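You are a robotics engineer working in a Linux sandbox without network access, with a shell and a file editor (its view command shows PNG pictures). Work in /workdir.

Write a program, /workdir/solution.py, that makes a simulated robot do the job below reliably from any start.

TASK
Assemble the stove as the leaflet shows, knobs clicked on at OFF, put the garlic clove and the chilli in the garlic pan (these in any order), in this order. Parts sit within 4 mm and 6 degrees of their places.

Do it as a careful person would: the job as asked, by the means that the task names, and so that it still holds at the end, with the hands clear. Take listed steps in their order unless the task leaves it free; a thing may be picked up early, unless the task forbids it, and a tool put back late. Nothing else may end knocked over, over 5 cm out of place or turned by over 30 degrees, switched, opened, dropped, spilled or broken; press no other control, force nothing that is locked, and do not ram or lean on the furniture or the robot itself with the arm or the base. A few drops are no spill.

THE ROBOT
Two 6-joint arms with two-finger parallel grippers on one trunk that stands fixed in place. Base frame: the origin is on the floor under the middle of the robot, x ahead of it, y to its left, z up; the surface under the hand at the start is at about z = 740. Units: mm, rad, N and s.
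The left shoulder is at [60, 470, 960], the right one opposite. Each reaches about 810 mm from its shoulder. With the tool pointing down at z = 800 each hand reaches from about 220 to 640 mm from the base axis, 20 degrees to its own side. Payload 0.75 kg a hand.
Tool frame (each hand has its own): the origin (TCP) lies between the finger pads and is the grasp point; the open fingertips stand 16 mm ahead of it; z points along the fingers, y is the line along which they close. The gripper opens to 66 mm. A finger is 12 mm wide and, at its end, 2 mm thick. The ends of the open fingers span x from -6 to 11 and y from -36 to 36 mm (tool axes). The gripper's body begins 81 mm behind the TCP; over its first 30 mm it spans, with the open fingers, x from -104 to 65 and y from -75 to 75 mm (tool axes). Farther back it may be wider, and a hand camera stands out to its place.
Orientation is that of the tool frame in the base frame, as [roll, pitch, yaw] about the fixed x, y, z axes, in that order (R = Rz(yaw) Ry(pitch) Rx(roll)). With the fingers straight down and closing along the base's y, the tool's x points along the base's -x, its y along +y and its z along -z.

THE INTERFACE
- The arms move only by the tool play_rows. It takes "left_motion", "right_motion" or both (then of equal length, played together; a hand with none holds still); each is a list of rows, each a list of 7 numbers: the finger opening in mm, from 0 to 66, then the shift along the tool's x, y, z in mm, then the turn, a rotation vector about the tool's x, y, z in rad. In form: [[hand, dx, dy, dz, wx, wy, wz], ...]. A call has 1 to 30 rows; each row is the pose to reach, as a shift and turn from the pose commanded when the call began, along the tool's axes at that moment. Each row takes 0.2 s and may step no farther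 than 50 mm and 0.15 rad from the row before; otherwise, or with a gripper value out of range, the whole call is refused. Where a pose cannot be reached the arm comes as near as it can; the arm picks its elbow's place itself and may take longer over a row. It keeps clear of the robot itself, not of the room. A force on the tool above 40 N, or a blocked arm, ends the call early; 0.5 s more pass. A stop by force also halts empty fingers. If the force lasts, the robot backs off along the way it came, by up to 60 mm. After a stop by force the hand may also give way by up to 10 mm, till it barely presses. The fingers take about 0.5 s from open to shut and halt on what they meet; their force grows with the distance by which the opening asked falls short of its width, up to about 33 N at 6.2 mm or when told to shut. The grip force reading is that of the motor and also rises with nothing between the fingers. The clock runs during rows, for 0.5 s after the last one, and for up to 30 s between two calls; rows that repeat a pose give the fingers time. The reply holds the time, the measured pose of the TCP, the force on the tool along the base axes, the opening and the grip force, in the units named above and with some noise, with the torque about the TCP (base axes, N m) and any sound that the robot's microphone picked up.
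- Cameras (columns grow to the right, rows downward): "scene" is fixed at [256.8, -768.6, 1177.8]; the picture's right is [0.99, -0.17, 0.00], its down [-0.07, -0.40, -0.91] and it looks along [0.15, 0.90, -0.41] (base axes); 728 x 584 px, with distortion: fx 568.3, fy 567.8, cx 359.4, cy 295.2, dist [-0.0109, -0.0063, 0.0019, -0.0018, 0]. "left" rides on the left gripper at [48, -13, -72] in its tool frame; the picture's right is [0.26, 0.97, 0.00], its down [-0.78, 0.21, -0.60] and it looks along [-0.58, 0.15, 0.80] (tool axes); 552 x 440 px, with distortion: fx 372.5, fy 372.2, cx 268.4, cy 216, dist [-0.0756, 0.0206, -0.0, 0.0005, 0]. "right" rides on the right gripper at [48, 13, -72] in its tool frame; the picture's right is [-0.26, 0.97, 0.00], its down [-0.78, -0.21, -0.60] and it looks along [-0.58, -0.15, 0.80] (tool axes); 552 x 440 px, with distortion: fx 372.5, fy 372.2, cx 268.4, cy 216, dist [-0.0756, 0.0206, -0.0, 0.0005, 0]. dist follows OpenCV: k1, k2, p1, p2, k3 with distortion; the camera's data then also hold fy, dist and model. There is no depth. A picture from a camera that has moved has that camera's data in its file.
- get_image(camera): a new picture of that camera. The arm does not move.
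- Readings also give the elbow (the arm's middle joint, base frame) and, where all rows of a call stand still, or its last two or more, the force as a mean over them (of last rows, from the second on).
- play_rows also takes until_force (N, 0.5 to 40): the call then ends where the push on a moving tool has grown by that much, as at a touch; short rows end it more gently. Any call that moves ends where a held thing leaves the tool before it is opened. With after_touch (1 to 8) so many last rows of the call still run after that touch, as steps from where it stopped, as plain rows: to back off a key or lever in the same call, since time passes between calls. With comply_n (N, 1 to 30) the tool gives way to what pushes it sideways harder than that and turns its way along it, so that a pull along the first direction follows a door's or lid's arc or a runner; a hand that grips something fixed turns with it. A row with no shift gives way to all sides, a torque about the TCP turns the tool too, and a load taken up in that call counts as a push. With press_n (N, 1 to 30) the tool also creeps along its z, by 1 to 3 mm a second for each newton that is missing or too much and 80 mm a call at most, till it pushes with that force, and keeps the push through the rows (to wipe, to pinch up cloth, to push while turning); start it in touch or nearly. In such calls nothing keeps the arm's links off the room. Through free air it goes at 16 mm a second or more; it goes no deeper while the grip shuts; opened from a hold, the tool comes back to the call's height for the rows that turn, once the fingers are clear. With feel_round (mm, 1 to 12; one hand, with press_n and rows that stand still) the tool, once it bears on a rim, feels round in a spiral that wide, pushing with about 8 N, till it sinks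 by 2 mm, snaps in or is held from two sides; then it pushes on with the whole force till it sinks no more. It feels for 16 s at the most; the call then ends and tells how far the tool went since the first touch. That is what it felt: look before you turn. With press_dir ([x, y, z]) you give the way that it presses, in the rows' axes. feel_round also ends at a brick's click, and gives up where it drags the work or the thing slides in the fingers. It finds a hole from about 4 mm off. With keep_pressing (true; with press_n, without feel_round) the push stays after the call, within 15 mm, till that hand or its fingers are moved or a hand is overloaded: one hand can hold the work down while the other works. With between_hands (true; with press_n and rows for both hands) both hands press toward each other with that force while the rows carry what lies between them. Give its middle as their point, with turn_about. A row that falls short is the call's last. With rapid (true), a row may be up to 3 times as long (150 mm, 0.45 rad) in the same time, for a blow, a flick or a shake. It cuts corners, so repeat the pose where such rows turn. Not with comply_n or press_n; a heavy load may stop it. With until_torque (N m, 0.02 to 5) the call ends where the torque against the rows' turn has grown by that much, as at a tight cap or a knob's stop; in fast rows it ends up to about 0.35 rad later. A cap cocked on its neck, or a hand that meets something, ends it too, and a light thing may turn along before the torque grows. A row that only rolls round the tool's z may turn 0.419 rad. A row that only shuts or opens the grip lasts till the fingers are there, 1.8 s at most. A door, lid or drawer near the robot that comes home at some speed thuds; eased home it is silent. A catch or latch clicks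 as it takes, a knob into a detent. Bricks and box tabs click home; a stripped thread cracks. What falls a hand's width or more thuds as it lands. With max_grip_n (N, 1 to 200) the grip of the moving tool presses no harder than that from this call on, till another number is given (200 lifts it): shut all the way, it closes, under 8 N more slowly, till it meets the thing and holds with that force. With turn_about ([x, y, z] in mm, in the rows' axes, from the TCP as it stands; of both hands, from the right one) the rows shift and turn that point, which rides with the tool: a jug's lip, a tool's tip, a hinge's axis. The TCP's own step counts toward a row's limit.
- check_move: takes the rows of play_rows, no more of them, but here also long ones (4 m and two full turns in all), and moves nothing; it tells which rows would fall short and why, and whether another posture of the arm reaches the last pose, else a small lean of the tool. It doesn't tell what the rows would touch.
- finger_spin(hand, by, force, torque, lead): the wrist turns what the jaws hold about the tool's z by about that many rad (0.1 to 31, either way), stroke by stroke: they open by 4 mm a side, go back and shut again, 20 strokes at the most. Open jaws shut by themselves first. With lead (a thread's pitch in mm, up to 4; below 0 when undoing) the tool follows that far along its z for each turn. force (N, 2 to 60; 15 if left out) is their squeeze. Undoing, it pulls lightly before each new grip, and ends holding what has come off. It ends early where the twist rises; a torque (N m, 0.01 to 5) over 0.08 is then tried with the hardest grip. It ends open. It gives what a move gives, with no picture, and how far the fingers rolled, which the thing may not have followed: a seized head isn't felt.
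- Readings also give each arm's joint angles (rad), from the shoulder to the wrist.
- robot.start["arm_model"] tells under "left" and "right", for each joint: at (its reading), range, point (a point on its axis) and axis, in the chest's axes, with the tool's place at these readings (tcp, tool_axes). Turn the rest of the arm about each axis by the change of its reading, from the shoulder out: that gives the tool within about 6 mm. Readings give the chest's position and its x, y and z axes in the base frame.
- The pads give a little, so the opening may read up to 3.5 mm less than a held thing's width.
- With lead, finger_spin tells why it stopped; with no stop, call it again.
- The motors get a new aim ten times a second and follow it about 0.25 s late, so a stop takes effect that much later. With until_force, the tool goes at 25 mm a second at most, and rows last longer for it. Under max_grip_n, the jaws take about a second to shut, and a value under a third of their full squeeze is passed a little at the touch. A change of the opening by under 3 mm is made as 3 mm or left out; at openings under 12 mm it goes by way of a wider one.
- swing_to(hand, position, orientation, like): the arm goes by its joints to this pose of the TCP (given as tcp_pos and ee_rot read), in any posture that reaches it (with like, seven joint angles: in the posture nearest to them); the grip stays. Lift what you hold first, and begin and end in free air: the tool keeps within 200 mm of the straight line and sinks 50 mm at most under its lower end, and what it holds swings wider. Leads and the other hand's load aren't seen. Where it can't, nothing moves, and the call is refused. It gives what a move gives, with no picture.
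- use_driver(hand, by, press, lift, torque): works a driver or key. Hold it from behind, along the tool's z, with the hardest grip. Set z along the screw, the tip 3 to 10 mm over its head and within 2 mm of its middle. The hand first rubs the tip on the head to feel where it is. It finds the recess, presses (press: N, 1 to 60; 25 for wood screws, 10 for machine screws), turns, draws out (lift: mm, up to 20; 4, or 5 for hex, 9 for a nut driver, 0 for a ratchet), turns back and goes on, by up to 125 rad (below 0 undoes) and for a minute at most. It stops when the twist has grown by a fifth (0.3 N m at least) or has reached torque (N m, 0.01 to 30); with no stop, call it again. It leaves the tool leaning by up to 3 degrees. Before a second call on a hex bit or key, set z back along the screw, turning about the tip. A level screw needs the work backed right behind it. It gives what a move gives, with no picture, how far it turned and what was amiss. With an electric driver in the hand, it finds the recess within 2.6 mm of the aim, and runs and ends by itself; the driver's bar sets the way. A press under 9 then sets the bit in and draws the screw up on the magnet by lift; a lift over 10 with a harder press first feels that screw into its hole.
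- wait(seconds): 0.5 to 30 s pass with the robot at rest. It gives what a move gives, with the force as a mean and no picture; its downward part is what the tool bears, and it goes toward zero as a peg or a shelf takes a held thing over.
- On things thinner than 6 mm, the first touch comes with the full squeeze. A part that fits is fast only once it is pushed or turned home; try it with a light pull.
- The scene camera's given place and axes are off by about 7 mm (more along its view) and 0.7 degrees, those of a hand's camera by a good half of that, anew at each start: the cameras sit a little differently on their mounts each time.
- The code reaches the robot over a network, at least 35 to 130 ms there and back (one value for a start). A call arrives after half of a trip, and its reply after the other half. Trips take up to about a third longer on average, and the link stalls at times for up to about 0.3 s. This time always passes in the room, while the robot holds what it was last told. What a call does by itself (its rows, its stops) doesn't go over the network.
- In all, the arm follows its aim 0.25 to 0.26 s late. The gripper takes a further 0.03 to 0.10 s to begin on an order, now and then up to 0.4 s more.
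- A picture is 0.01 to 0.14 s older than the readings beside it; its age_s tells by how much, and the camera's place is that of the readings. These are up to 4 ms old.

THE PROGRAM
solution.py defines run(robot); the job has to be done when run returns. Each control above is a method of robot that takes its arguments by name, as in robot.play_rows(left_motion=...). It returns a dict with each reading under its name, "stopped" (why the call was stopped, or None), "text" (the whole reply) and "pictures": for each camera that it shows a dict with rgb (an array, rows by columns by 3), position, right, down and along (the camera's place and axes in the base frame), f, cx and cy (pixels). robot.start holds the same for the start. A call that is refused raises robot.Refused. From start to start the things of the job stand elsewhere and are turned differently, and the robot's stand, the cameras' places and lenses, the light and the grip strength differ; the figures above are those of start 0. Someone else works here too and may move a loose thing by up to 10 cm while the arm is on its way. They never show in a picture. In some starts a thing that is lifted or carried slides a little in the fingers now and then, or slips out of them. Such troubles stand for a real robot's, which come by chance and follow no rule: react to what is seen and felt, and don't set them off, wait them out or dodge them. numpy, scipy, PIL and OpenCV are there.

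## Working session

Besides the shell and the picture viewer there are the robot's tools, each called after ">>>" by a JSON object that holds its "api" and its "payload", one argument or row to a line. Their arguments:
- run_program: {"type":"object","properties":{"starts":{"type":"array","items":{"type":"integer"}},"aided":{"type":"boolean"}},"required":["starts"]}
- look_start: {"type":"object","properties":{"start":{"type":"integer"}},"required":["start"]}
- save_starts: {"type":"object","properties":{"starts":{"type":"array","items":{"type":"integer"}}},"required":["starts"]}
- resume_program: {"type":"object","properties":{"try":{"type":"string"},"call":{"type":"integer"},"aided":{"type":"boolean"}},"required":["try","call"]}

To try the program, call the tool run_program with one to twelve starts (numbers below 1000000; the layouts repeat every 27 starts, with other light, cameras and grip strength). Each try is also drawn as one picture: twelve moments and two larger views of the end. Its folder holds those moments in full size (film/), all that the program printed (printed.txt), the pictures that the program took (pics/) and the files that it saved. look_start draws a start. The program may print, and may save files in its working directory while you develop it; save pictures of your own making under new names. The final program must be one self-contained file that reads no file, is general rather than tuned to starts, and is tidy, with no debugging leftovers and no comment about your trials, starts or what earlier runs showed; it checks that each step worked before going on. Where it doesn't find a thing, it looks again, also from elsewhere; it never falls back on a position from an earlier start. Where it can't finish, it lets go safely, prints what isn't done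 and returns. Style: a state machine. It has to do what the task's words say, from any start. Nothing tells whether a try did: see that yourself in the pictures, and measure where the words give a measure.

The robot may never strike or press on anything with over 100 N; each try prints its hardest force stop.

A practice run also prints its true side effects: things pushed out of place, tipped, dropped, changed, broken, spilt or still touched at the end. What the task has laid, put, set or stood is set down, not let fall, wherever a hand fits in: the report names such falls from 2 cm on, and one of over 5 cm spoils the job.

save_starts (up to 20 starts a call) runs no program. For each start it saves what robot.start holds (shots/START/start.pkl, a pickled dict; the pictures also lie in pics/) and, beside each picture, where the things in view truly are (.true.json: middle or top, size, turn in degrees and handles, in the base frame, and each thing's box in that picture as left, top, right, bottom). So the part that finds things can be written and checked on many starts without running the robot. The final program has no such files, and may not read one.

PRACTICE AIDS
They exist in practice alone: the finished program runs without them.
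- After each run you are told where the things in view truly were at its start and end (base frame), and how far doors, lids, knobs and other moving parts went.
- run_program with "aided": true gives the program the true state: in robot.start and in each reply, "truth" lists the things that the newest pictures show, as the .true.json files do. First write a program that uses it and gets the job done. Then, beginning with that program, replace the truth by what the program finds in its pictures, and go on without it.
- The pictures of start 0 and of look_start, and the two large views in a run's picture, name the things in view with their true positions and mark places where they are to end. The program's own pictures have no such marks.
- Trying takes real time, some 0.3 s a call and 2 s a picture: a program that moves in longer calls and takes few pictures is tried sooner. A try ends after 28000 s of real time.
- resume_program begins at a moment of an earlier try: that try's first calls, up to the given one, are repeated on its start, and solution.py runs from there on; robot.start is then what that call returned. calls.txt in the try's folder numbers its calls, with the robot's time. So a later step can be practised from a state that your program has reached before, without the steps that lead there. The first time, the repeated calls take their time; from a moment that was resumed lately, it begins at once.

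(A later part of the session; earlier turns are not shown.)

```bash
cd /workdir/tools; OMP_NUM_THREADS=1 python ev.py 33 116 117 118 119 120 121 122 125 127 128 129 | cut -c1-330
```

```text
== 116
[small cap he t1 l 17] #342 feel
[spoon t2 l 0] CHECK FAILED PLAN 1.27
[spoon t3 l 0] CHECK FAILED PLAN 1.40
[pan small t1 l 29] #651  NONE 0.94 (36 -132 844|0 0 -125) T(31 -132 848| -128); CHECK FAILED CENTRE 2.36; #664 CENTRE CHECK (35 -130 844|0 0 -125); #676  NONE 0.96 (35 -130 844|0 0 -125) T(35 -130 848| -128); #678  NONE 0.95 (35 -130 844|0 0 -125) T(35 -130 848| -128)
[garlic pan t1 r 17] #695  0.65 UNSEEN slid (0 -0 -1|-0 0 0) at (-119 -183 835|-0 -0 15) T(-119 -183 845|3 18) w 18.0
[garlic pan t2 l 9] #715  0.56 UNSEEN slid (-2 0 -1|0 -0 -0) at (31 -110 868|0 -0 15) T(33 -110 877|0 23) w 17.6
[chilli pan t2 l 9] #752  NONE 0.52 (-119 -184 810|0 0 15) T(-116 -178 817|36 17); #755 EXAMINE g0 1.00 mid(-112 -172 753) lean 0 -> None T(-116 -178 817|36 17); #762 EX g0 0.96 mid(-117 -180 816) lean 0 T(-116 -178 817|36 17)
[chilli pan t3 l 8] #797  NONE 0.93 (36 -130 843|-0 -0 -127) T(35 -130 848| -128); JUDGE OK worst 3 stove [0. 0.] t=1505
== 117
[small head t2 l 0] CHECK FAILED PLAN 1.16
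[small head t3 l 1] CHECK FAILED PLAN 1.03
[small head t4 l 1] CHECK FAILED PLAN 1.20
[small head t5 l 1] CHECK FAILED PLAN 1.28
[small head t6 l 1] CHECK FAILED PLAN 1.31
[large cap he t2 l 0] #489 REVIEW CHECK (37 -134 785|0 -0 60); CHECK FAILED PLAN 1.48
[small head t10 l 0] #528 STOP ['the left tool went since the first touch: [-0.6, -0.3, -23]', 'in row 10 (left hand): it sank and bears agai; #529 feel; CHECK FAILED PLAN 1.09
[small head t11 l 2] CHECK FAILED PLAN 1.35
[small head t12 l 1] #607 feel
[small cap he t2 l 0] CHECK FAILED PLAN 1.25
[small cap he t3 l 4] CHECK FAILED PLAN 1.19
[small cap he t4 l 1] #724 feel
[knob large t2 l 0] #831 STOP ['the left tool went since the first touch: [-0.4, 0.7, -7]', 'in row 10 (left hand): it sank and bears again,; #832 feel; #833 STOP ['heard: snap', 'in row 5 (left hand): the force on the tool passed its limit at 45 N (the readings are from a
[spoon t2 l 0] CHECK FAILED PLAN 1.17
[pan small t1 l 30] CHECK FAILED CENTRE 1.36; #998 CENTRE CHECK (35 -130 844|0 0 -125)
[garlic pan t2 l 9] #1037  0.62 UNSEEN slid (0 0 -1|-0 0 0) at (31 -111 872|-0 -0 15) T(31 -109 881|0 22) w 17.9
[chilli pan t1 r 17] #1058  0.42 UNSEEN slid (-0 0 -0|0 0 0) at (-120 -181 834|-0 -0 15) T(-118 -181 842|1 16) w 17.7
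[chilli pan t2 l 9] #1078  0.43 UNSEEN slid (1 0 0|-0 -0 -0) at (25 -145 871|-0 -0 -30) T(28 -146 880|0 -29) w 17.7; JUDGE OK worst 3 stove [ 0. -0.] t=1877
== 118
[bowl large t1 r 44] #93 STOP ['in row 13 (right hand): the held thing left the tool; ']; #93 blocked [  12 -130   12] [-0  1 -0. ]; #100 EX g1 0.94 mid(-22 -411 763) lean 8 T(-20 -411 764|8 -94)
[bowl small t1 r 47] #158  NONE 0.14 (178 -348 743|-0 0 0) T(124 -346 757|0 -89); #161 EX g0 0.97 mid(122 -347 759) lean 1 T(124 -346 757|0 -89)
[bowl small t2 r 46] #174  0.66 UNSEEN slid (-27 -16 -44|31 21 -6) at (28 -150 829|7 37 38) T(40 -129 861|22 -45) w 7.2; #186  0.57 UNSEEN slid (-27 -16 -44|31 21 -6) at (24 -154 783|10 36 37) T(40 -132 825|14 -48) w 7.2
[pan small t1 l 29] #579  NONE 0.96 (36 -133 844|0 -0 -125) T(39 -132 848| -124); CHECK FAILED CENTRE 1.72; #590 CENTRE CHECK (35 -130 844|0 0 -125)
[chilli pan t1 r 0] #665  0.69 UNSEEN slid (2 0 1|-0 -0 0) at (-16 -468 768|-0 -0 15) T(-15 -466 776|1 21) w 17.1
[chilli pan t2 r 26] #685  0.59 UNSEEN slid (0 -0 -0|0 -0 0) at (-121 -183 835|0 -0 -135) T(-121 -185 843|0 -133) w 18.1
[chilli pan t3 l 26] JUDGE OK worst 3 stove [0. 0.] t=1433
== 119
[small cap he t1 l 17] #340 feel
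[pan small t1 l 30] CHECK FAILED CENTRE 1.95; #573 CENTRE CHECK (35 -130 844|0 0 -125)
[garlic pan t2 l 9] #619  0.68 UNSEEN slid (1 0 0|-0 0 0) at (29 -111 871|-0 0 15) T(31 -110 880|0 19) w 18.1
[chilli pan t1 r 17] #639  0.36 UNSEEN slid (-0 0 -0|0 -0 0) at (-122 -183 835|0 -0 15) T(-122 -183 846|2 22) w 17.1
[chilli pan t2 l 9] #659  0.50 UNSEEN slid (0 0 -0|-0 0 0) at (31 -149 872|-0 0 -15) T(35 -148 880|1 -13) w 18.1; JUDGE OK worst 2 stove [0. 0.] t=1234
== 120
[small head t2 l 0] #247 STOP ['the left tool went since the first touch: [-0.8, 0.4, -5]', 'in row 10 (left hand): it sank and bears again,; #248 feel
[pan support  t1 l 0] #374 REVIEW CHECK (35 -129 824|3 -4 45); CHECK FAILED PLAN 1.16
[pan small t1 l 29] CHECK FAILED CENTRE 1.65; #621 CENTRE CHECK (35 -130 844|0 0 -125)
[garlic pan t2 l 0] #667  0.66 UNSEEN slid (0 0 -0|-0 -0 0) at (30 -109 871|0 0 15) T(33 -109 880|0 22) w 17.7
[chilli pan t1 r 0] #693  0.58 UNSEEN slid (0 0 0|-0 -0 0) at (-120 -184 832|0 -0 -0) T(-119 -184 841|0 1) w 18.0
[chilli pan t2 l 0] #709  0.62 UNSEEN slid (0 0 0|-0 0 -0) at (27 -146 872|0 -0 -30) T(29 -148 880|0 -29) w 18.0; JUDGE OK worst 2 stove [0. 0.] t=1338
== 121
[large cap he t1 r 0] #278  NONE 0.00 (-25 -494 743|0 -0 0) T(-25 -430 749|0 -100); #281 EX g0 0.92 mid(-18 -402 750) lean 0 T(-21 -402 749|0 -97)
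[knob small t1 r 9] #512 STOP ['the right tool went since the first touch: [-0.3, 0.3, -1]', 'heard: snap', 'in row 10 (right hand): it sank; #513 feel
[pan small t1 l 30] CHECK FAILED CENTRE 3.33; #604 CENTRE PLAN (39 -134 843|0 0 -123)
[pan small t3 l 29] CHECK FAILED CENTRE 1.57; #646 CENTRE CHECK (35 -130 844|0 0 -125)
[garlic pan t2 l 0] #699  0.53 UNSEEN slid (-3 0 -1|0 -0 -0) at (36 -107 869|0 -0 0) T(37 -106 878|0 5) w 18.0
[chilli pan t1 r 0] #728  0.55 UNSEEN slid (1 0 1|-0 -0 -0) at (-123 -185 831|0 0 -15) T(-124 -185 840|1 -13) w 17.8
[chilli pan t2 l 9] #739  NONE 0.58 (-119 -184 810|0 0 -15) T(-120 -185 818|0 -13); #742 EX g0 0.97 mid(-120 -185 820) lean 0 T(-120 -185 818|0 -13)
[chilli pan t3 l 9] JUDGE OK worst 2 stove [0. 0.] t=1504
== 122
[small head t2 l 0] #234 STOP ['in row 5 (left hand): the held thing left the tool; ']; #234 blocked [-0 -1  3] [-1  1 -0]; #240 EXAMINE g1 0.98 mid(-88 -180 769) lean 169 -> None T(-101 -194 832|0 -48); #247 EX g0 0.92 mid(-101 -193 832) lean 0 T(-101 -194 832|0 -48)
[pan small t1 l 29] #554  NONE 0.24 (304 17 739|0 0 -94) T(253 -30 744| -90); #557 EX g0 0.93 mid(253 -31 770) lean 0 T(253 -30 744| -90)
[garlic pan t2 l 9] #620  0.66 UNSEEN slid (0 0 0|0 -0 -0) at (31 -110 872|-0 0 15) T(33 -109 881|0 21) w 18.1
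[chilli pan t1 r 17] #643  0.36 UNSEEN slid (-2 0 -1|0 0 0) at (-120 -186 835|-0 -0 15) T(-119 -187 844|1 17) w 17.8
[chilli pan t2 l 9] #660  0.53 UNSEEN slid (0 0 0|0 -0 0) at (20 -144 873|-0 0 -45) T(23 -145 881|0 -44) w 17.8; JUDGE OK worst 2 stove [0. 0.] t=1325
== 125
[bowl small t1 r 47] #161  0.69 UNSEEN slid (-14 -14 -30|18 20 -2) at (23 -137 842|12 24 13) T(27 -129 851|29 -74) w 8.0
[spoon t1 r 17] #515  0.69 UNSEEN slid (-0 0 0|0 0 0) at (-31 -179 871|-0 0 74) T(-30 -178 877|0 -16) w 12.9
[pan small t1 l 30] #572  NONE 0.95 (36 -132 844|0 0 -125) T(35 -130 848| -125)
[chilli pan t1 r 26] #644  0.29 UNSEEN slid (0 0 1|-0 -0 0) at (-121 -184 833|-0 -0 30) T(-120 -183 842|0 35) w 17.5
[chilli pan t2 l 17] JUDGE OK worst 3 stove [0. 0.] t=1281
== 127
[small cap he t1 l 17] #327 STOP ['the left tool went since the first touch: [-4.1, -0.9, -7]', 'in row 10 (left hand): it sank and bears again; #328 feel
[pan support  t1 l 0] #353 feel
[knob small t2 l 0] #482 STOP ['the left tool went since the first touch: [-0.6, 0.4, -8]', 'in row 10 (left hand): it sank and bears again,; #483 feel
[pan small t1 l 29] #562  NONE 0.94 (38 -133 844|0 0 -125) T(39 -130 848| -125); #567 RELOCATE True (446 304 -0|-0 -0 6); CHECK FAILED CHECK 1.90; CHECK FAILED CENTRE 1.42; #587 CENTRE CHECK (35 -130 844|0 0 -125); #598  NONE 0.96 (35 -130 844|0 0 -125) T(35 -133 848| -124)
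[garlic pan t2 l 9] #629  0.62 UNSEEN slid (-0 0 0|0 -0 0) at (31 -108 871|-0 0 15) T(31 -109 880|0 21) w 17.9
[chilli pan t1 r 17] #652  0.37 UNSEEN slid (-1 0 -1|0 0 0) at (-120 -186 836|0 -0 14) T(-119 -188 844|0 15) w 17.9
[chilli pan t2 l 9] #670  0.44 UNSEEN slid (0 0 0|-0 0 0) at (20 -143 871|-0 -0 -45) T(22 -145 879|54 -43) w 16.3; #682 REVIEW CHECK (3 2 809|-0 -0 0); CHECK FAILED PLAN 1.48
[spoon t4 l 0] JUDGE OK worst 2 stove [-1. -2.] t=1449
== 128
[knob small t1 r 0] #432  NONE 0.00 (-114 -534 743|-0 0 -40) T(-25 -505 756|0 -138); #435 EX g0 0.99 mid(-21 -505 759) lean 0 T(-25 -505 756|0 -138)
[chilli pan t1 r 0] #579  0.69 UNSEEN slid (-1 0 -0|0 0 -0) at (-119 -183 836|-0 -0 -45) T(-120 -182 845|2 -45) w 17.9
[chilli pan t2 l 9] #594  0.53 UNSEEN slid (1 0 1|-0 -0 0) at (55 -116 871|0 0 -59) T(56 -118 880|0 -59) w 18.2; JUDGE OK worst 2 stove [0. 0.] t=1255
== 129
[bowl large t2 l 44] #112  0.54 UNSEEN slid (12 3 -27|-21 -5 -1) at (36 131 853|-0 -22 74) T(38 138 842|41 -11) w 8.1; #118 blocked [ 2 10  0] [-2 14.   9. ]; #119 TRY_AGAIN CARRY (36 131 853|-0 -22 74); #121  0.60 UNSEEN slid (12 3 -27|-21 -5 -1) at (30 116 851|-1 -22 72) T(27 114 854|27 -18) w 8.5
[pan support  t1 l 0] #393 STOP ['in row 7 (left hand): the held thing left the tool; ']; #393 blocked [-66 252   5] [ 0  0 -3]; #399 EX g0 0.83 mid(-28 383 760) lean 0 T(-27 383 761|0 -90)
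[pan support  t2 l 0] #413 STOP ['in row 5 (left hand): the held thing left the tool; ']; #413 blocked [-108  297  -27] [-0  0 -2]; #419 EX g0 0.82 mid(-29 386 760) lean 0 T(-28 386 761|0 -90)
[knob large t2 l 0] #517 STOP ['the left tool went since the first touch: [-2.6, 2.2, -10]', 'heard: snap', 'in row 10 (left hand): it sank ; #518 feel
[pan small t1 l 29] CHECK FAILED CENTRE 2.83; #644 CENTRE CHECK (35 -130 844|0 0 -125)
[chilli pan t1 r 0] #718  0.53 UNSEEN slid (-1 0 -1|0 0 -0) at (-119 -185 833|0 0 -0) T(-119 -185 841|1 3) w 17.5
[chilli pan t2 l 0] #735  0.59 UNSEEN slid (0 0 1|0 0 -0) at (21 -143 871|-0 0 -45) T(24 -143 880|0 -44) w 18.0; JUDGE OK worst 2 stove [ 0. -0.] t=1373
```

```bash
cd /workdir; sed -n '/PLAN .*small burner head/,/PLAN .*pan support/p' runs/033_start117/out.txt | grep -v "bring " | cut -c1-180 | head -130; head -30 runs/033_start117/out.txt | cut -c1-200
```

```text
#198 PLAN -> State.REVIEW small burner head on its jet
#199 REVIEW PLAN None
#198 t=410 PLAN small burner head on its jet try 1 right cost 2.7 tilt 26 from (187.8 -492.8 743.0|0.0 -0.1 0) to (-102.0 -195.0 810.0|0.0 0.0 45) 
   #201 track d[0. 0. 0.] 0.90 (188.2 -492.7 742.9|-0.1 -0.1 -0) was (-0.3 -0.1 0.1|0.0 -0.1 0) T(192 -492 766|0 -93)
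   #204 grasp CARRY w 42.8 8.9 (0.1 0.0 -0.6|-0.3 -0.2 0)
   #207 load d[-0.  -0.2 -0.5] 0.79  slid (0.4 0.8 0.0|-0.5 0.1 0) at (-104.4 -193.8 832.7|-0.1 0.3 45) T(-104 -195 855|1 -48) w 42.8
#217 t=442 PLAN small burner head on its jet try 2 left cost 0.6 tilt 0 from (-101.4 -194.1 810.0|0.0 0.0 45) to (35.0 -130.0 784.6|0.0 0.0 60) 
   #220 track d[-0.2  0.2 -0.4] 0.90 (-101.3 -193.7 810.1|-0.1 0.1 45) was (-0.1 -0.4 -0.1|0.0 0.0 0) T(-100 -195 832|0 -48)
   #226 grasp CARRY w 43.5 9.9 (0.0 0.5 1.2|-0.0 -0.3 0)
   #229 load d[0. 0. 0.] 0.88  slid (0.2 0.1 0.9|0.2 0.4 0) at (36.7 -128.0 832.9|-0.8 0.5 60) T(36 -128 855|0 -33) w 43.5
   #232 load d[0. 0. 0.] 0.86  slid (0.1 0.2 1.0|0.3 0.4 0) at (35.9 -129.7 816.1|-0.1 0.1 60) T(36 -130 839|1 -33) w 43.5
   #248 track d[0. 0. 0.] 0.92 (36.5 -131.6 785.3|0.1 -0.0 60) was (-0.8 1.0 -0.7|0.0 0.0 -0) T(36 -130 807|0 -34)
   #250 track d[0. 0. 0.] 0.94 (36.8 -134.0 785.6|0.7 0.3 60) was (-0.3 2.4 -0.3|0.1 -0.0 -0) T(36 -130 807|0 -34)
#251 RELOCATE False (430.0 296.7 0.0|0.0 0.0 0)
   CHECK FAILED PLAN 1.16
#258 t=502 PLAN small burner head on its jet try 3 left cost 0.7 tilt 1 from (36.9 -132.7 783.9|1.0 -1.0 60) to (35.0 -130.0 784.6|0.0 0.0 60) 
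   #260 track d[0. 0. 0.] 0.93 (35.6 -130.1 784.8|0.3 -0.6 60) was (1.3 -2.5 -1.0|1.0 -1.0 -0) T(36 -130 807|0 -34)
   #264 grasp CARRY w 42.6 8.8 (0.3 -1.2 1.1|-0.0 0.0 -0)
   #267 load d[0. 0. 0.] 0.91  slid (0.6 -2.2 0.9|-0.3 2.6 -0) at (35.0 -129.3 831.9|-2.3 0.8 60) T(34 -129 855|2 -32) w 42.4
   #273 load d[0. 0. 0.] 0.87  slid (0.6 -2.5 0.8|-0.3 2.9 -0) at (35.8 -129.3 817.8|-0.3 0.0 60) T(36 -129 840|1 -32) w 42.4
   #289 track d[0. 0. 0.] 0.89 (36.5 -131.6 785.4|0.2 -0.0 60) was (-1.7 1.2 -0.8|0.0 0.0 -0) T(36 -130 807|0 -33)
   #291 track d[0. 0. 0.] 0.95 (36.5 -133.3 785.5|0.3 0.1 60) was (-0.0 1.7 -0.2|0.2 -0.0 -0) T(36 -130 807|0 -33)
#292 RELOCATE False (430.0 296.7 0.0|0.0 0.0 0)
   CHECK FAILED PLAN 1.03
#299 t=554 PLAN small burner head on its jet try 4 left cost 0.7 tilt 1 from (36.9 -132.2 783.9|0.3 -0.9 60) to (35.0 -130.0 784.6|0.0 0.0 60) 
   #301 track d[0. 0. 0.] 0.91 (35.8 -129.9 784.7|-0.1 -0.5 60) was (1.0 -2.3 -0.8|0.3 -0.9 -0) T(36 -130 807|0 -33)
   #306 grasp CARRY w 43.5 9.4 (0.8 -1.3 -0.2|-0.1 0.2 0)
   #309 load d[0. 0. 0.] 0.84  slid (0.9 -1.8 -0.2|-0.1 1.3 0) at (35.1 -129.7 832.6|-0.8 0.5 60) T(35 -129 855|1 -33) w 43.5
   #312 load d[0. 0. 0.] 0.82  slid (1.0 -1.9 -0.3|-0.0 1.5 0) at (35.4 -129.9 815.2|-0.0 -0.1 60) T(35 -130 838|1 -33) w 43.5
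   #329 track d[0. 0. 0.] 0.92 (37.0 -131.6 785.3|0.3 -0.0 60) was (-1.0 1.7 -0.7|0.0 0.0 -0) T(36 -130 807|0 -33)
   #331 track d[0. 0. 0.] 0.95 (36.4 -133.3 785.6|0.6 0.2 60) was (0.6 1.7 -0.3|0.3 -0.0 -0) T(36 -130 807|0 -33)
#332 RELOCATE False (430.0 296.7 0.0|0.0 0.0 0)
   CHECK FAILED PLAN 1.20
#339 t=607 PLAN small burner head on its jet try 5 left cost 0.7 tilt 1 from (36.6 -133.0 785.0|0.6 0.0 60) to (35.0 -130.0 784.6|0.0 0.0 60) 
   #341 track d[0. 0. 0.] 0.94 (35.9 -130.3 784.8|0.4 0.4 60) was (0.7 -2.7 0.2|0.6 0.0 -0) T(36 -130 807|0 -33)
   #345 grasp CARRY w 42.8 9.9 (0.5 0.5 -0.8|-0.2 -0.2 -0)
   #348 load d[0. 0. 0.] 0.93  slid (-1.8 -2.3 -1.2|3.0 3.6 -0) at (36.7 -130.2 831.9|-1.3 4.3 60) T(37 -128 854|4 -31) w 42.6
   #350 load d[0. 0. 0.] 0.93  slid (-1.7 -2.5 -1.1|2.9 4.0 -0) at (34.9 -129.0 817.0|-0.4 0.1 60) T(35 -129 839|1 -32) w 42.6
   #364 track d[0. 0. 0.] 0.88 (37.0 -131.9 785.2|-0.0 0.0 60) was (-1.2 0.3 -0.6|0.0 0.0 0) T(37 -130 807|0 -31)
   #366 track d[0. 0. 0.] 0.94 (37.2 -134.2 785.4|0.6 0.3 60) was (-0.2 2.3 -0.2|-0.0 0.0 -0) T(37 -130 807|0 -31)
#367 RELOCATE False (430.0 296.7 0.0|0.0 0.0 0)
   CHECK FAILED PLAN 1.28
#374 t=656 PLAN small burner head on its jet try 6 left cost 0.8 tilt 1 from (37.3 -132.7 783.3|0.8 -1.1 60) to (35.0 -130.0 784.6|0.0 0.0 60) 
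   #376 track d[0. 0. 0.] 0.91 (35.9 -130.2 784.9|0.2 -0.7 60) was (1.4 -2.5 -1.6|0.8 -1.1 -0) T(37 -130 807|0 -31)
   #379 grasp CARRY w 42.4 7.5 (0.9 -0.9 0.5|-0.2 0.2 0)
   #382 load d[0. 0. 0.] 0.84  slid (1.1 -0.9 -0.1|-0.5 1.1 0) at (34.2 -130.5 832.8|-0.7 0.1 60) T(34 -131 855|1 -30) w 42.4
   #384 load d[0. 0. 0.] 0.79  slid (1.0 -1.0 -0.1|-0.4 1.3 0) at (34.7 -130.9 816.9|-0.2 0.1 60) T(35 -131 839|1 -30) w 42.4
   #397 track d[0. 0. 0.] 0.90 (36.4 -132.2 785.3|0.1 -0.0 60) was (-0.4 2.0 -0.7|0.0 0.0 -0) T(36 -131 807|0 -30)
   #399 track d[0. 0. 0.] 0.95 (36.8 -134.3 785.8|0.3 0.1 60) was (-0.4 2.1 -0.4|0.1 -0.0 -0) T(36 -131 807|0 -30)
#400 RELOCATE False (430.0 296.7 0.0|0.0 0.0 0)
   CHECK FAILED PLAN 1.31
#407 t=704 PLAN small burner head on its jet try 7 left cost 0.8 tilt 1 from (37.0 -133.0 784.0|0.3 -1.1 60) to (35.0 -130.0 784.6|0.0 0.0 60) 
   #409 track d[0. 0. 0.] 0.95 (35.5 -130.4 785.0|0.2 -0.4 60) was (1.5 -2.6 -1.1|0.3 -1.1 -0) T(36 -131 807|0 -30)
   #415 grasp CARRY w 43.7 9.6 (0.9 0.5 0.9|-0.1 0.1 0)
   #418 load d[0. 0. 0.] 0.94  slid (-0.4 -0.3 0.4|1.0 0.3 -0) at (36.1 -131.4 831.4|0.6 0.9 60) T(37 -131 854|0 -28) w 43.5
   #422 load d[0. 0. 0.] 0.97  slid (-0.6 -0.3 0.2|1.3 0.2 -0) at (35.8 -129.5 815.8|0.2 0.2 60) T(36 -129 839|1 -28) w 43.5
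   #437 track d[0. 0. 0.] 0.92 (36.4 -131.5 785.0|0.1 0.0 60) was (-1.5 0.0 -0.4|0.0 0.0 -0) T(36 -130 807|0 -28)
   #439 track d[0. 0. 0.] 0.95 (36.7 -133.5 785.8|0.6 0.2 60) was (-0.3 2.0 -0.7|0.1 0.0 -0) T(36 -130 807|0 -28)
   CHECK done 0.86
#439 PLAN -> State.REVIEW large burner cap on its head
   #441 track d[0.  0.1 0. ] 0.92 (35.9 130.1 784.8|-0.5 -0.2 45) was (-0.1 -0.0 0.1|-0.2 -0.2 -0) T(35 130 807|0 -49)
#440 REVIEW PLAN (35.9 130.1 784.8|-0.5 -0.2 45)
#441 t=747 PLAN large burner cap on its head try 1 right cost 2.7 tilt 17 from (-46.4 -474.0 744.1|0.1 -0.1 0) to (-102.0 -195.0 810.0|0.0 0.0 -120) 
   #444 track d[0. 0. 0.] 1.00 (-45.5 -473.2 744.5|0.1 -0.2 -0) was (-0.9 -0.7 -0.4|0.1 -0.1 0) T(-43 -474 749|0 -93)
   #447 grasp CARRY w 57.8 6.5 (0.1 0.1 0.3|0.1 0.0 -0)
   #451 load d[0. 0. 0.] 1.00  slid (-1.0 0.4 0.1|0.8 0.4 -0) at (-102.3 -193.6 833.0|-0.1 -1.0 -120) T(-101 -194 838|0 147) w 57.8
#465 t=790 PLAN large burner cap on its head try 2 left cost 0.5 tilt 0 from (-101.5 -193.2 810.0|0.0 0.0 -120) to (35.0 130.0 821.8|0.0 0.0 -75) 
   #468 track d[-0.1  0.3 -0.3] 1.00 (-103.0 -192.0 809.7|-0.1 -0.2 -120) was (1.5 -1.2 0.3|0.0 0.0 -0) T(-102 -193 815|0 147)
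   #471 grasp CARRY w 57.2 6.5 (0.3 1.2 0.5|-0.1 -0.2 0)
   #474 load d[0. 0. 0.] 0.97  slid (-0.0 0.0 1.0|-0.5 -0.5 0) at (32.1 130.9 849.6|-0.2 0.1 -75) T(32 131 856|0 -169) w 57.2
   #476 load d[0. 0. 0.] 0.98  slid (-0.1 0.0 1.1|-0.5 0.2 0) at (35.6 130.4 835.4|0.4 0.2 -75) T(35 130 841|0 -169) w 57.2
   #488 track d[0.1 0.  0. ] 0.73 (35.5 129.5 821.9|-1.1 -1.3 -75) was (0.7 0.5 -0.1|0.0 0.0 -0) T(35 130 827|0 -169)
   CHECK done 0.40
#488 PLAN -> State.REVIEW small burner cap on its head
   #490 track d[0. 0. 0.] 0.95 (37.1 -131.6 784.7|-0.1 -0.5 60) was (0.1 0.6 -2.3|0.6 -2.3 -0) T(36 -130 807|0 -28)
   #492 track d[0. 0. 0.] 0.91 (37.6 -134.4 785.7|0.2 0.0 60) was (-0.6 2.7 -0.9|-0.1 -0.5 -0) T(36 -130 807|0 -28)
#489 REVIEW CHECK (37.7 -134.0 785.1|0.2 -0.3 60)
   #494 track d[0. 0. 0.] 0.90 (37.4 -132.5 785.3|-0.0 0.3 60) was (0.3 -1.5 -0.2|0.2 -0.3 -0) T(36 -130 807|0 -28)
   #496 track d[0. 0. 0.] 0.92 (37.2 -134.0 785.8|0.4 0.3 60) was (0.2 1.5 -0.4|-0.0 0.3 -0) T(36 -130 807|0 -28)
#497 RELOCATE False (430.0 296.7 0.0|0.0 0.0 0)
   CHECK FAILED PLAN 1.48
#504 t=852 PLAN small burner head on its jet try 9 left cost 0.8 tilt 1 from (38.4 -132.4 783.0|-0.5 -0.9 60) to (35.0 -130.0 784.6|0.0 0.0 60) 
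   #507 track d[0. 0. 0.] 0.85 (36.1 -130.5 784.7|0.1 0.2 -0) was (2.3 -1.9 -1.7|-0.5 -0.9 60) T(36 -130 807|0 -28)
#507 t=861 PLAN small burner head on its jet try 10 left cost 0.8 tilt 0 from (36.1 -130.5 784.7|0.1 0.2 -0) to (35.0 -130.0 784.6|0.0 0.0 0) 
   #510 track d[0. 0. 0.] 0.90 (35.4 -130.9 784.9|-0.1 -0.0 0) was (0.7 0.4 -0.2|0.1 0.2 -0) T(36 -130 807|0 -28)
   #514 grasp CARRY w 42.4 7.8 (-0.5 -0.5 -0.0|-0.2 0.3 -0)
   #517 load d[0. 0. 0.] 0.90  slid (0.2 0.3 -0.3|-0.8 -0.0 -0) at (35.3 -129.0 831.6|-0.5 -0.7 0) T(35 -129 854|0 -29) w 42.4
   #520 load d[0. 0. 0.] 0.82  slid (0.1 0.0 -0.2|-0.7 0.2 -0) at (34.7 -131.7 816.4|0.2 0.1 0) T(36 -131 838|1 -29) w 42.4
  #528 play_rows STOP ['the left tool went since the first touch: [-0.6, -0.3, -23.7]', 'stopped in row 10 (left hand): it sank and bears again, or is held from two sides; the comm
     #529 push 10: (0.4 -0.5 0.1|-0.6 0.5 0) [0.8, 0.1, -1.9]
   #533 track d[0. 0. 0.] 0.92 (36.8 -131.5 785.2|-0.1 -0.0 0) was (-1.4 1.0 -0.6|0.0 0.0 0) T(36 -130 807|0 -29)
   #535 track d[0. 0. 0.] 0.95 (37.1 -133.7 785.8|0.3 0.0 0) was (-0.3 2.2 -0.6|-0.1 -0.0 0) T(36 -130 807|0 -29)
#536 RELOCATE False (430.0 296.7 0.0|0.0 0.0 0)
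   CHECK FAILED PLAN 1.09
#543 t=919 PLAN small burner head on its jet try 11 left cost 0.9 tilt 2 from (37.1 -132.3 783.8|0.8 -1.4 0) to (35.0 -130.0 784.6|0.0 0.0 0) 
   #546 track d[0. 0. 0.] 0.93 (35.8 -130.2 784.6|0.6 -0.8 0) was (1.3 -2.1 -0.7|0.8 -1.4 0) T(36 -130 807|0 -29)
   #552 grasp CARRY w 42.6 8.5 (-0.2 -0.2 -1.5|0.0 0.1 0)
   #555 load d[0. 0. 0.] 0.88  slid (-1.7 -2.2 -1.8|0.6 1.0 0) at (33.9 -130.3 831.6|0.9 0.6 0) T(35 -130 854|1 -30) w 42.4
   #559 load d[0. 0. 0.] 0.90  slid (-1.7 -2.2 -1.8|0.6 1.0 0) at (36.1 -129.7 817.2|0.0 -0.0 0) T(37 -129 840|1 -30) w 42.4
   #576 track d[0. 0. 0.] 0.92 (36.8 -132.0 785.2|0.1 0.1 0) was (-2.1 0.6 -0.6|0.0 0.0 0) T(37 -130 807|0 -30)
   #578 track d[0. 0. 0.] 0.94 (37.3 -134.2 785.8|0.4 0.1 0) was (-0.5 2.3 -0.6|0.1 0.1 0) T(37 -130 807|0 -30)
#579 RELOCATE False (430.0 296.7 0.0|0.0 0.0 0)
   CHECK FAILED PLAN 1.35
#586 t=980 PLAN small burner head on its jet try 12 left cost 0.9 tilt 1 from (37.3 -133.0 784.0|0.8 -1.1 0) to (35.0 -130.0 784.6|0.0 0.0 0) 
   #588 track d[0. 0. 0.] 0.91 (35.4 -130.6 784.7|0.4 -0.8 0) was (1.8 -2.4 -0.7|0.8 -1.1 0) T(37 -130 807|0 -30)
   #592 grasp CARRY w 42.4 7.2 (-0.2 -0.7 1.6|0.1 0.1 -0)
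   #595 load d[0. 0. 0.] 0.84  slid (-0.0 0.1 1.0|-0.2 1.3 -0) at (34.6 -129.5 831.3|0.2 0.7 -0) T(35 -129 854|2 -30) w 42.4
   #598 load d[0. 0. 0.] 0.87  slid (0.1 -0.0 1.2|-0.4 1.4 -0) at (35.6 -130.1 816.6|0.0 -0.2 -0) T(36 -130 839|1 -29) w 42.4
  #606 play_rows  ['the left tool went since the first touch: [0.2, 0.2, -1.2]']
     #607 push 10: (-0.3 0.6 -1.2|0.1 -0.2 0) [-0.4, 0.5, -1.3]
   #611 track d[0. 0. 0.] 0.86 (36.5 -131.6 785.4|-0.0 0.1 0) was (-1.8 2.2 -0.8|0.0 0.0 -0) T(36 -130 807|0 -29)
   #613 track d[0. 0. 0.] 0.93 (36.7 -133.1 785.7|0.4 0.1 0) was (-0.2 1.5 -0.2|-0.0 0.1 0) T(36 -130 807|0 -29)
   CHECK done 0.88
#613 PLAN -> State.REVIEW small burner cap on its head
   #615 track d[0. 0. 0.] 0.91 (36.6 -131.7 784.9|0.1 -0.1 0) was (0.4 0.2 -1.4|0.4 -1.5 0) T(36 -130 807|0 -29)
   #617 track d[0. 0. 0.] 0.92 (36.8 -133.5 785.4|0.5 0.1 0) was (-0.2 1.8 -0.5|0.1 -0.1 -0) T(36 -130 807|0 -29)
#614 REVIEW PLAN (37.0 -131.8 783.1|0.8 -1.5 0)
#617 t=1040 PLAN small burner cap on its head try 1 right cost 2.6 tilt 17 from (-142.0 -385.1 744.8|-0.1 -0.0 -0) to (-102.0 -195.0 810.0|0.0 0.0 -105) 
   #620 track d[0. 0. 0.] 0.95 (-141.5 -384.8 746.1|-0.2 -0.0 -0) was (-0.5 -0.3 -1.3|-0.1 -0.0 0) T(-139 -386 749|0 -93)
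   #626 grasp CARRY w 45.4 9.3 (-0.9 -0.2 1.2|0.2 0.3 0)
   #630 load d[0. 0. 0.] 1.00  slid (-1.0 0.6 1.2|-0.3 0.2 -0) at (-103.1 -194.8 831.4|-0.0 0.6 -105) T(-101 -195 835|0 162) w 45.2
#635 t=1077 PLAN small burner cap on its head try 2 left cost 0.5 tilt 0 from (-100.5 -194.4 810.0|0.0 0.0 -105) to (35.0 -130.0 821.8|0.0 0.0 -90) 
   #638 track d[ 0.2  0.3 -0.1] 0.95 (-102.1 -193.4 811.7|-0.2 -0.0 -105) was (1.5 -1.0 -1.7|0.0 0.0 -0) T(-101 -194 815|0 161)
   #644 grasp CARRY w 45.4 9.1 (-0.0 -0.0 0.1|-0.0 0.1 -0)
   #647 load d[0. 0. 0.] 0.91  slid (-0.2 -0.1 0.4|-0.2 -0.5 -0) at (36.7 -127.5 855.4|-1.0 0.4 -90) T(37 -127 859|0 -184) w 45.6
   #652 load d[0. 0. 0.] 0.90  slid (-0.3 -0.2 0.5|-0.2 -0.0 -0) at (34.8 -130.5 834.7|0.5 0.1 -90) T(36 -131 839|1 -184) w 45.6
   #663 track d[0. 0. 0.] 0.81 (37.8 -132.5 821.9|0.0 0.0 -0) was (-2.4 1.5 -0.1|0.0 0.0 -90) T(37 -131 827|0 -184)
   #665 track d[0. 0. 0.] 0.77 (36.3 -131.9 822.2|-1.2 1.0 0) was (1.5 -0.6 -0.3|0.0 0.0 -0) T(37 -131 827|0 -184)
#666 RELOCATE False (430.0 296.7 0.0|0.0 0.0 0)
   CHECK FAILED PLAN 1.25
CAL left [  0.9   1.1  -6.7 -46.8 -76.3  41. ] [2.  0.6 5.1] (464.0 285.8 3.3|0.0 0.2 5)
CAL right [  0.2  -3.2   0.2 -13.   -1.2 -54.6] [3.1 5.1 3.5] (443.0 279.3 0.9|0.2 0.1 4)
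SURVEY ['garlic pan'] large burner head 1.00 (-136.5 -305.2 743.9|-0.1 -0.2 -0); small burner cap 1.00 (-142.0 -385.1 744.8|-0.1 -0.0 -0); stove knob 0.95 (-146.8 -459.8 744.7|-0.0 0.1 21); garlic clo
SURVEY [] large burner head 1.00 (-136.5 -305.2 743.9|-0.1 -0.2 -0); small burner cap 1.00 (-142.0 -385.1 744.8|-0.1 -0.0 -0); stove knob 0.95 (-146.8 -459.8 744.7|-0.0 0.1 21); garlic clove 0.72 (-12
#84 PLAN -> State.REVIEW drip bowl in the large well
#85 REVIEW PLAN None
#84 t=231 PLAN drip bowl in the large well try 1 right cost 3.7 tilt 44 from (-16.1 -358.2 743.6|0.3 -0.2 0) to (-32.0 -197.0 815.0|0.0 0.0 15) 
   #87 track d[0. 0. 0.] 0.92 (-15.7 -358.4 744.7|-0.2 -0.5 -0) was (-0.5 0.2 -1.2|0.3 -0.2 0) T(-13 -359 757|0 -93)
   #91 grasp CARRY w 9.3 32.8 (-1.1 0.3 -0.0|0.3 -0.0 -0)
   #94 load d[0.2 1.  0.1] 0.85  slid (-5.1 -9.4 -16.8|4.5 15.3 0) at (-34.8 -194.2 854.9|-0.0 16.3 15) T(-33 -190 866|16 -77) w 7.2
     #95 bring 41: (-2.2 7.7 40.7|-0.1 0.3 0) [1.1, 0.4, 0.5]
     #100 bring 23: (0.8 2.7 24.7|0.0 -0.4 -0) [1.7, 1.7, 4.4]
     #104 bring 7: (0.5 -0.4 6.2|0.1 0.2 -0) [-1.6, -0.6, 1.0]
     #106 bring 4: (0.3 -0.1 4.6|0.1 -0.2 -0) [0.2, -0.9, 4.9]
     #107 bring 0: (0.4 -0.2 2.7|0.1 -0.2 -0) [-4.2, -4.4, 7.4]
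#109 t=273 PLAN drip bowl in the large well try 2 left cost 2.6 tilt 44 from (-31.6 -197.2 815.0|0.0 0.0 15) to (35.0 130.0 792.2|0.0 0.0 45) 
   #112 track d[0. 0. 0.] 0.89 (-30.7 -198.2 815.8|-0.1 0.5 15) was (-0.9 1.0 -0.8|0.0 0.0 0) T(-30 -197 828|0 -78)
   #116 grasp CARRY w 10.3 32.4 (-1.6 0.3 -0.6|0.1 -0.3 -0)
   #119 load d[0. 0. 0.] 0.90  slid (5.9 9.3 -20.0|-7.5 -15.4 0) at (37.3 128.0 856.5|5.2 -16.6 45) T(38 124 869|18 -44) w 7.2
     #120 bring 67: (1.3 -7.8 65.4|0.0 -0.2 0) [1.6, 0.6, 0.5]
     #121 bring 49: (1.4 -7.3 47.5|-0.1 0.1 -0) [0.7, 1.0, 1.1]
     #123 bring 33: (1.8 -4.0 34.2|-0.1 0.2 -0) [2.0, 0.4, 1.1]
   #124 load d[0. 0. 0.] 0.86  slid (4.7 7.8 -15.4|-5.4 -12.6 1) at (35.5 132.0 810.6|3.4 -12.9 44) T(35 128 824|14 -46) w 7.4
     #129 bring 30: (1.7 -3.4 30.7|-0.2 0.1 0) [-1.2, -1.8, 1.4]
     #130 bring 16: (2.0 -1.9 17.4|-0.4 0.1 0) [0.2, 0.6, 4.2]
     #131 bring 14: (1.5 -1.8 14.8|-0.2 0.1 0) [-0.2, -2.0, 5.2]
   #139 track d[0.  0.1 0. ] 0.89 (35.8 128.0 792.6|0.4 0.0 45) was (0.6 0.2 -0.4|0.0 0.0 -0) T(35 128 805|0 -45)
   CHECK done 0.64
#139 PLAN -> State.REVIEW drip bowl in the small well
#140 REVIEW PLAN None
```

```bash
cd /workdir; sed -n '/PLAN .*pan on the small/,$p' runs/033_start117/out.txt | grep -v "bring " | cut -c1-180 | head -50; cat dev/log.py | head -130
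```

```text
#962 PLAN -> State.REVIEW pan on the small burner
   #964 track d[0. 0. 0.] 0.80 (35.7 -129.7 809.1|0.0 -0.0 0) was (0.2 -0.1 -0.2|0.0 0.0 -0) T(36 -130 827|0 -180)
#963 REVIEW PLAN (35.7 -129.7 809.1|0.0 -0.0 0)
#964 t=1590 PLAN pan on the small burner try 1 left cost 2.6 tilt 30 from (270.4 -13.3 740.4|-0.1 0.1 -94) to (35.0 -130.0 844.0|0.0 0.0 -125) 
   #966 track d[0. 0. 0.] 1.00 (266.9 -12.0 739.3|-0.3 0.4 -94) was (3.5 -1.3 1.0|-0.1 0.1 0) T(267 -11 744| -94)
   #970 grasp CARRY w 4.4 32.4 (0.6 -0.9 -0.3|0.0 -0.0 -0)
   #973 load d[0. 0. 0.] 0.88  slid (-2.3 -6.1 -4.9|3.1 0.4 -3) at (30.3 -125.4 922.7|-1.2 -3.6 -128) T(32 -127 925| -128) w 3.6
   #980 load d[0. 0. 0.] 0.88  slid (-3.0 -6.2 -5.3|3.9 0.4 -2) at (35.3 -129.5 875.3|-1.2 -4.0 -125) T(37 -130 878| -125) w 3.8
   #987 track d[0. 0. 0.] 0.96 (36.8 -133.1 844.2|0.1 0.1 -127) was (-0.2 -0.3 -0.2|0.0 0.0 2) T(39 -133 848| -125)
   #989 track d[0.1 0.3 0.1] 0.95 (36.7 -134.3 844.7|0.4 0.3 -126) was (0.1 1.2 -0.5|0.1 0.1 -0) T(39 -133 848| -125)
#990 RELOCATE False (430.0 296.7 0.0|0.0 0.0 0)
   CHECK FAILED CENTRE 1.36
#998 CENTRE CHECK (35.0 -130.0 844.0|0.0 0.0 -125)
   #1008 track d[0. 0. 0.] 0.93 (35.1 -128.7 844.2|0.2 0.1 -125) was (-0.1 -1.3 -0.2|0.0 0.0 0) T(38 -129 848| -124)
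   CHECK done 0.59
#1008 PLAN -> State.REVIEW garlic clove in the pan
#1009 REVIEW PLAN None
#1008 t=1702 PLAN garlic clove in the pan try 1 right cost 2.7 tilt 17 from (22.0 -480.7 744.1|-0.1 0.0 -27) to (-120.0 -185.0 810.0|0.0 0.0 15) 
   #1011 track d[0. 0. 0.] 1.00 (22.6 -480.9 744.5|-0.2 0.1 -27) was (-0.6 0.2 -0.3|-0.1 0.0 0) T(27 -482 753|0 -23)
   #1015 grasp CARRY w 18.2 7.6 (0.0 0.0 -0.7|-0.1 0.2 0)
   #1019 load d[-0.4 -0.  -0.5] 0.82  slid (1.7 1.4 -0.7|-3.0 0.1 0) at (-120.2 -181.1 835.2|-2.8 -1.2 15) T(-118 -182 844|1 19) w 18.1
#1027 t=1743 PLAN garlic clove in the pan try 2 left cost 1.6 tilt 9 from (-119.5 -184.6 810.0|0.0 0.0 15) to (29.8 -110.7 847.0|0.0 0.0 15) 
   #1030 track d[ 0.   0.5 -0.5] 0.70 (-120.3 -184.5 810.0|-0.1 -0.0 14) was (0.8 -0.1 -0.0|0.0 0.0 0) T(-118 -185 819|0 19)
   #1034 grasp CARRY w 18.8 0.0 (0.9 0.0 -1.2|-0.2 0.0 0)
   #1037 load d[0. 0. 0.] 0.62 UNSEEN slid (0.9 0.0 -1.2|-0.2 0.0 0) at (31.0 -111.1 872.2|-0.2 -0.0 15) T(31 -109 881|0 22) w 17.9
   #1045 track d[0. 0. 0.] 0.95 (29.4 -102.6 846.9|-0.0 0.0 12) was (1.1 -7.9 0.1|0.0 0.0 3) T(30 -99 856|66 13)
   CHECK done 0.37
#1045 PLAN -> State.REVIEW chilli in the pan
   #1047 track d[0. 0. 0.] 0.95 (28.3 -101.8 846.8|-0.1 0.0 12) was (1.2 -0.8 0.1|-0.0 0.0 1) T(30 -99 856|66 13)
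#1046 REVIEW PLAN (28.3 -101.8 846.8|-0.1 0.0 12)
#1047 t=1780 PLAN chilli in the pan try 1 right cost 2.6 tilt 17 from (107.5 -487.0 744.3|-0.0 -0.0 1) to (-120.0 -185.0 810.0|0.0 0.0 15) 
   #1050 track d[0. 0. 0.] 0.94 (107.2 -486.3 744.1|0.0 0.0 1) was (0.3 -0.7 0.2|-0.0 -0.0 -0) T(112 -486 752|0 2)
   #1054 grasp CARRY w 17.9 6.7 (-0.3 0.0 -0.2|0.0 0.1 0)
   #1058 load d[-0.3 -0.2  0.3] 0.42 UNSEEN slid (-0.3 0.0 -0.2|0.0 0.1 0) at (-120.5 -181.9 834.9|-0.1 -0.3 15) T(-118 -181 842|1 16) w 17.7
#1067 t=1820 PLAN chilli in the pan try 2 left cost 1.6 tilt 9 from (-120.6 -184.6 810.0|0.0 0.0 15) to (25.0 -147.3 847.0|0.0 0.0 -30) 
   #1070 track d[ 0.2  0.4 -0.3] 0.66 (-120.8 -183.4 810.0|-0.0 0.0 16) was (0.2 -1.2 0.0|0.0 0.0 -1) T(-118 -183 818|0 16)
   #1074 grasp CARRY w 17.9 6.5 (1.5 0.0 0.1|-0.5 -0.1 -0)
   #1078 load d[0. 0. 0.] 0.43 UNSEEN slid (1.5 0.0 0.1|-0.5 -0.1 -0) at (25.6 -145.8 871.4|-0.2 -0.3 -30) T(28 -146 880|0 -29) w 17.7
   #1086 track d[0. 0. 0.] 0.99 (24.5 -146.4 847.0|-0.0 0.0 -29) was (0.4 -0.3 0.0|0.0 0.0 -1) T(26 -146 856|0 -29)
   CHECK done 0.05
#1086 PLAN -> State.REVIEW None
   #1088 track d[0. 0. 0.] 0.77 (36.1 130.4 808.5|-0.1 -0.1 90) was (-0.4 -0.5 0.8|-0.1 0.1 0) T(35 130 827|0 -90)
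   #1090 track d[ 0.1 -0.1 -0. ] 0.98 (-103.7 130.3 809.6|-0.0 -0.0 -0) was (0.0 -0.2 0.6|-0.0 -0.1 -0) T(-104 130 823|0 -90)
   #1092 track d[-0.   0.2 -0.1] 1.00 (-103.5 -129.9 809.9|-0.2 0.0 0) was (-0.2 -0.0 0.4|-0.2 0.0 0) T(-102 -131 823|0 -90)
   #1094 track d[0. 0. 0.] 1.00 (0.6 -0.4 811.2|0.0 -0.0 0) was (0.2 -0.1 -0.0|0.0 -0.0 -0) T(1 -1 816|0 -89)
   #1096 track d[0. 0. 0.] 0.92 (35.1 -128.7 844.0|0.3 0.1 -126) was (-0.0 -0.0 0.2|0.2 0.1 0) T(38 -129 848| -124)
   #1098 track d[0. 0. 0.] 0.99 (24.4 -146.8 847.1|-0.1 0.0 -29) was (0.0 0.5 -0.1|-0.0 0.0 0) T(26 -146 856|0 -29)
#1087 REVIEW FINISH (24.4 -146.8 847.1|-0.1 0.0 -29)
JUDGE OK worst 3.3 stove [ 0. -0.] t=1877
cpu 346


# ================= development harness
import pickle, time, traceback
np.set_printoptions(precision=1, suppress=True, linewidth=200)
LOG = []; OUT = open("out.txt", "w")
def note(*a): print(*a, file=OUT, flush=True)
class Proxy:
    def __init__(s, robot): s.r = robot; s.start = robot.start; s.Refused = robot.Refused; s.n = 0; s.truth = robot.start.get("truth"); s.clock = 0
    def __getattr__(s, name):
        def call(**kw):
            s.n += 1
            o = getattr(s.r, name)(**kw); s.truth = o.get("truth") or s.truth; s.clock = o.get("clock", s.clock)
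            LOG.append(dict(t="call", n=s.n, name=name, kw=kw, o={k: v for k, v in o.items() if k != "pictures"}))
            for p in o.get("pictures", {}).values(): p["n"] = s.n
            if o.get("stopped") or "press_n" in kw or "sound" in o.get("text", "") or "out of reach" in o.get("text", ""):
                note("  #%d" % s.n, name, "STOP" if o.get("stopped") else "", [l[:230] for l in o["text"].split("\n") if "out of" in l or not l.startswith(("left", "right", "chest", "clock", "truth", "stops so"))])
            return o
        return call
_view = Arm.view
def _logged_view(self, picture, joints):
    v = _view(self, picture, joints); v.n = picture.get("n", 0)
    LOG.append(dict(t="view", n=v.n, side=self.side, pose=v.pose, mount=self.calibration.mount, width=self.width, joints=joints, foot=self.calibration.foot))
    return v
Arm.view = _logged_view
def dev(main, robot):
    global ROBOT
    ROBOT = Proxy(robot); t0 = time.process_time()
    try: main(ROBOT)
    except Exception: note(traceback.format_exc()); print("CRASH", traceback.format_exc()[-300:])
    finally: note("cpu", round(time.process_time() - t0)); pickle.dump(LOG, open("log.pkl", "wb"))
```

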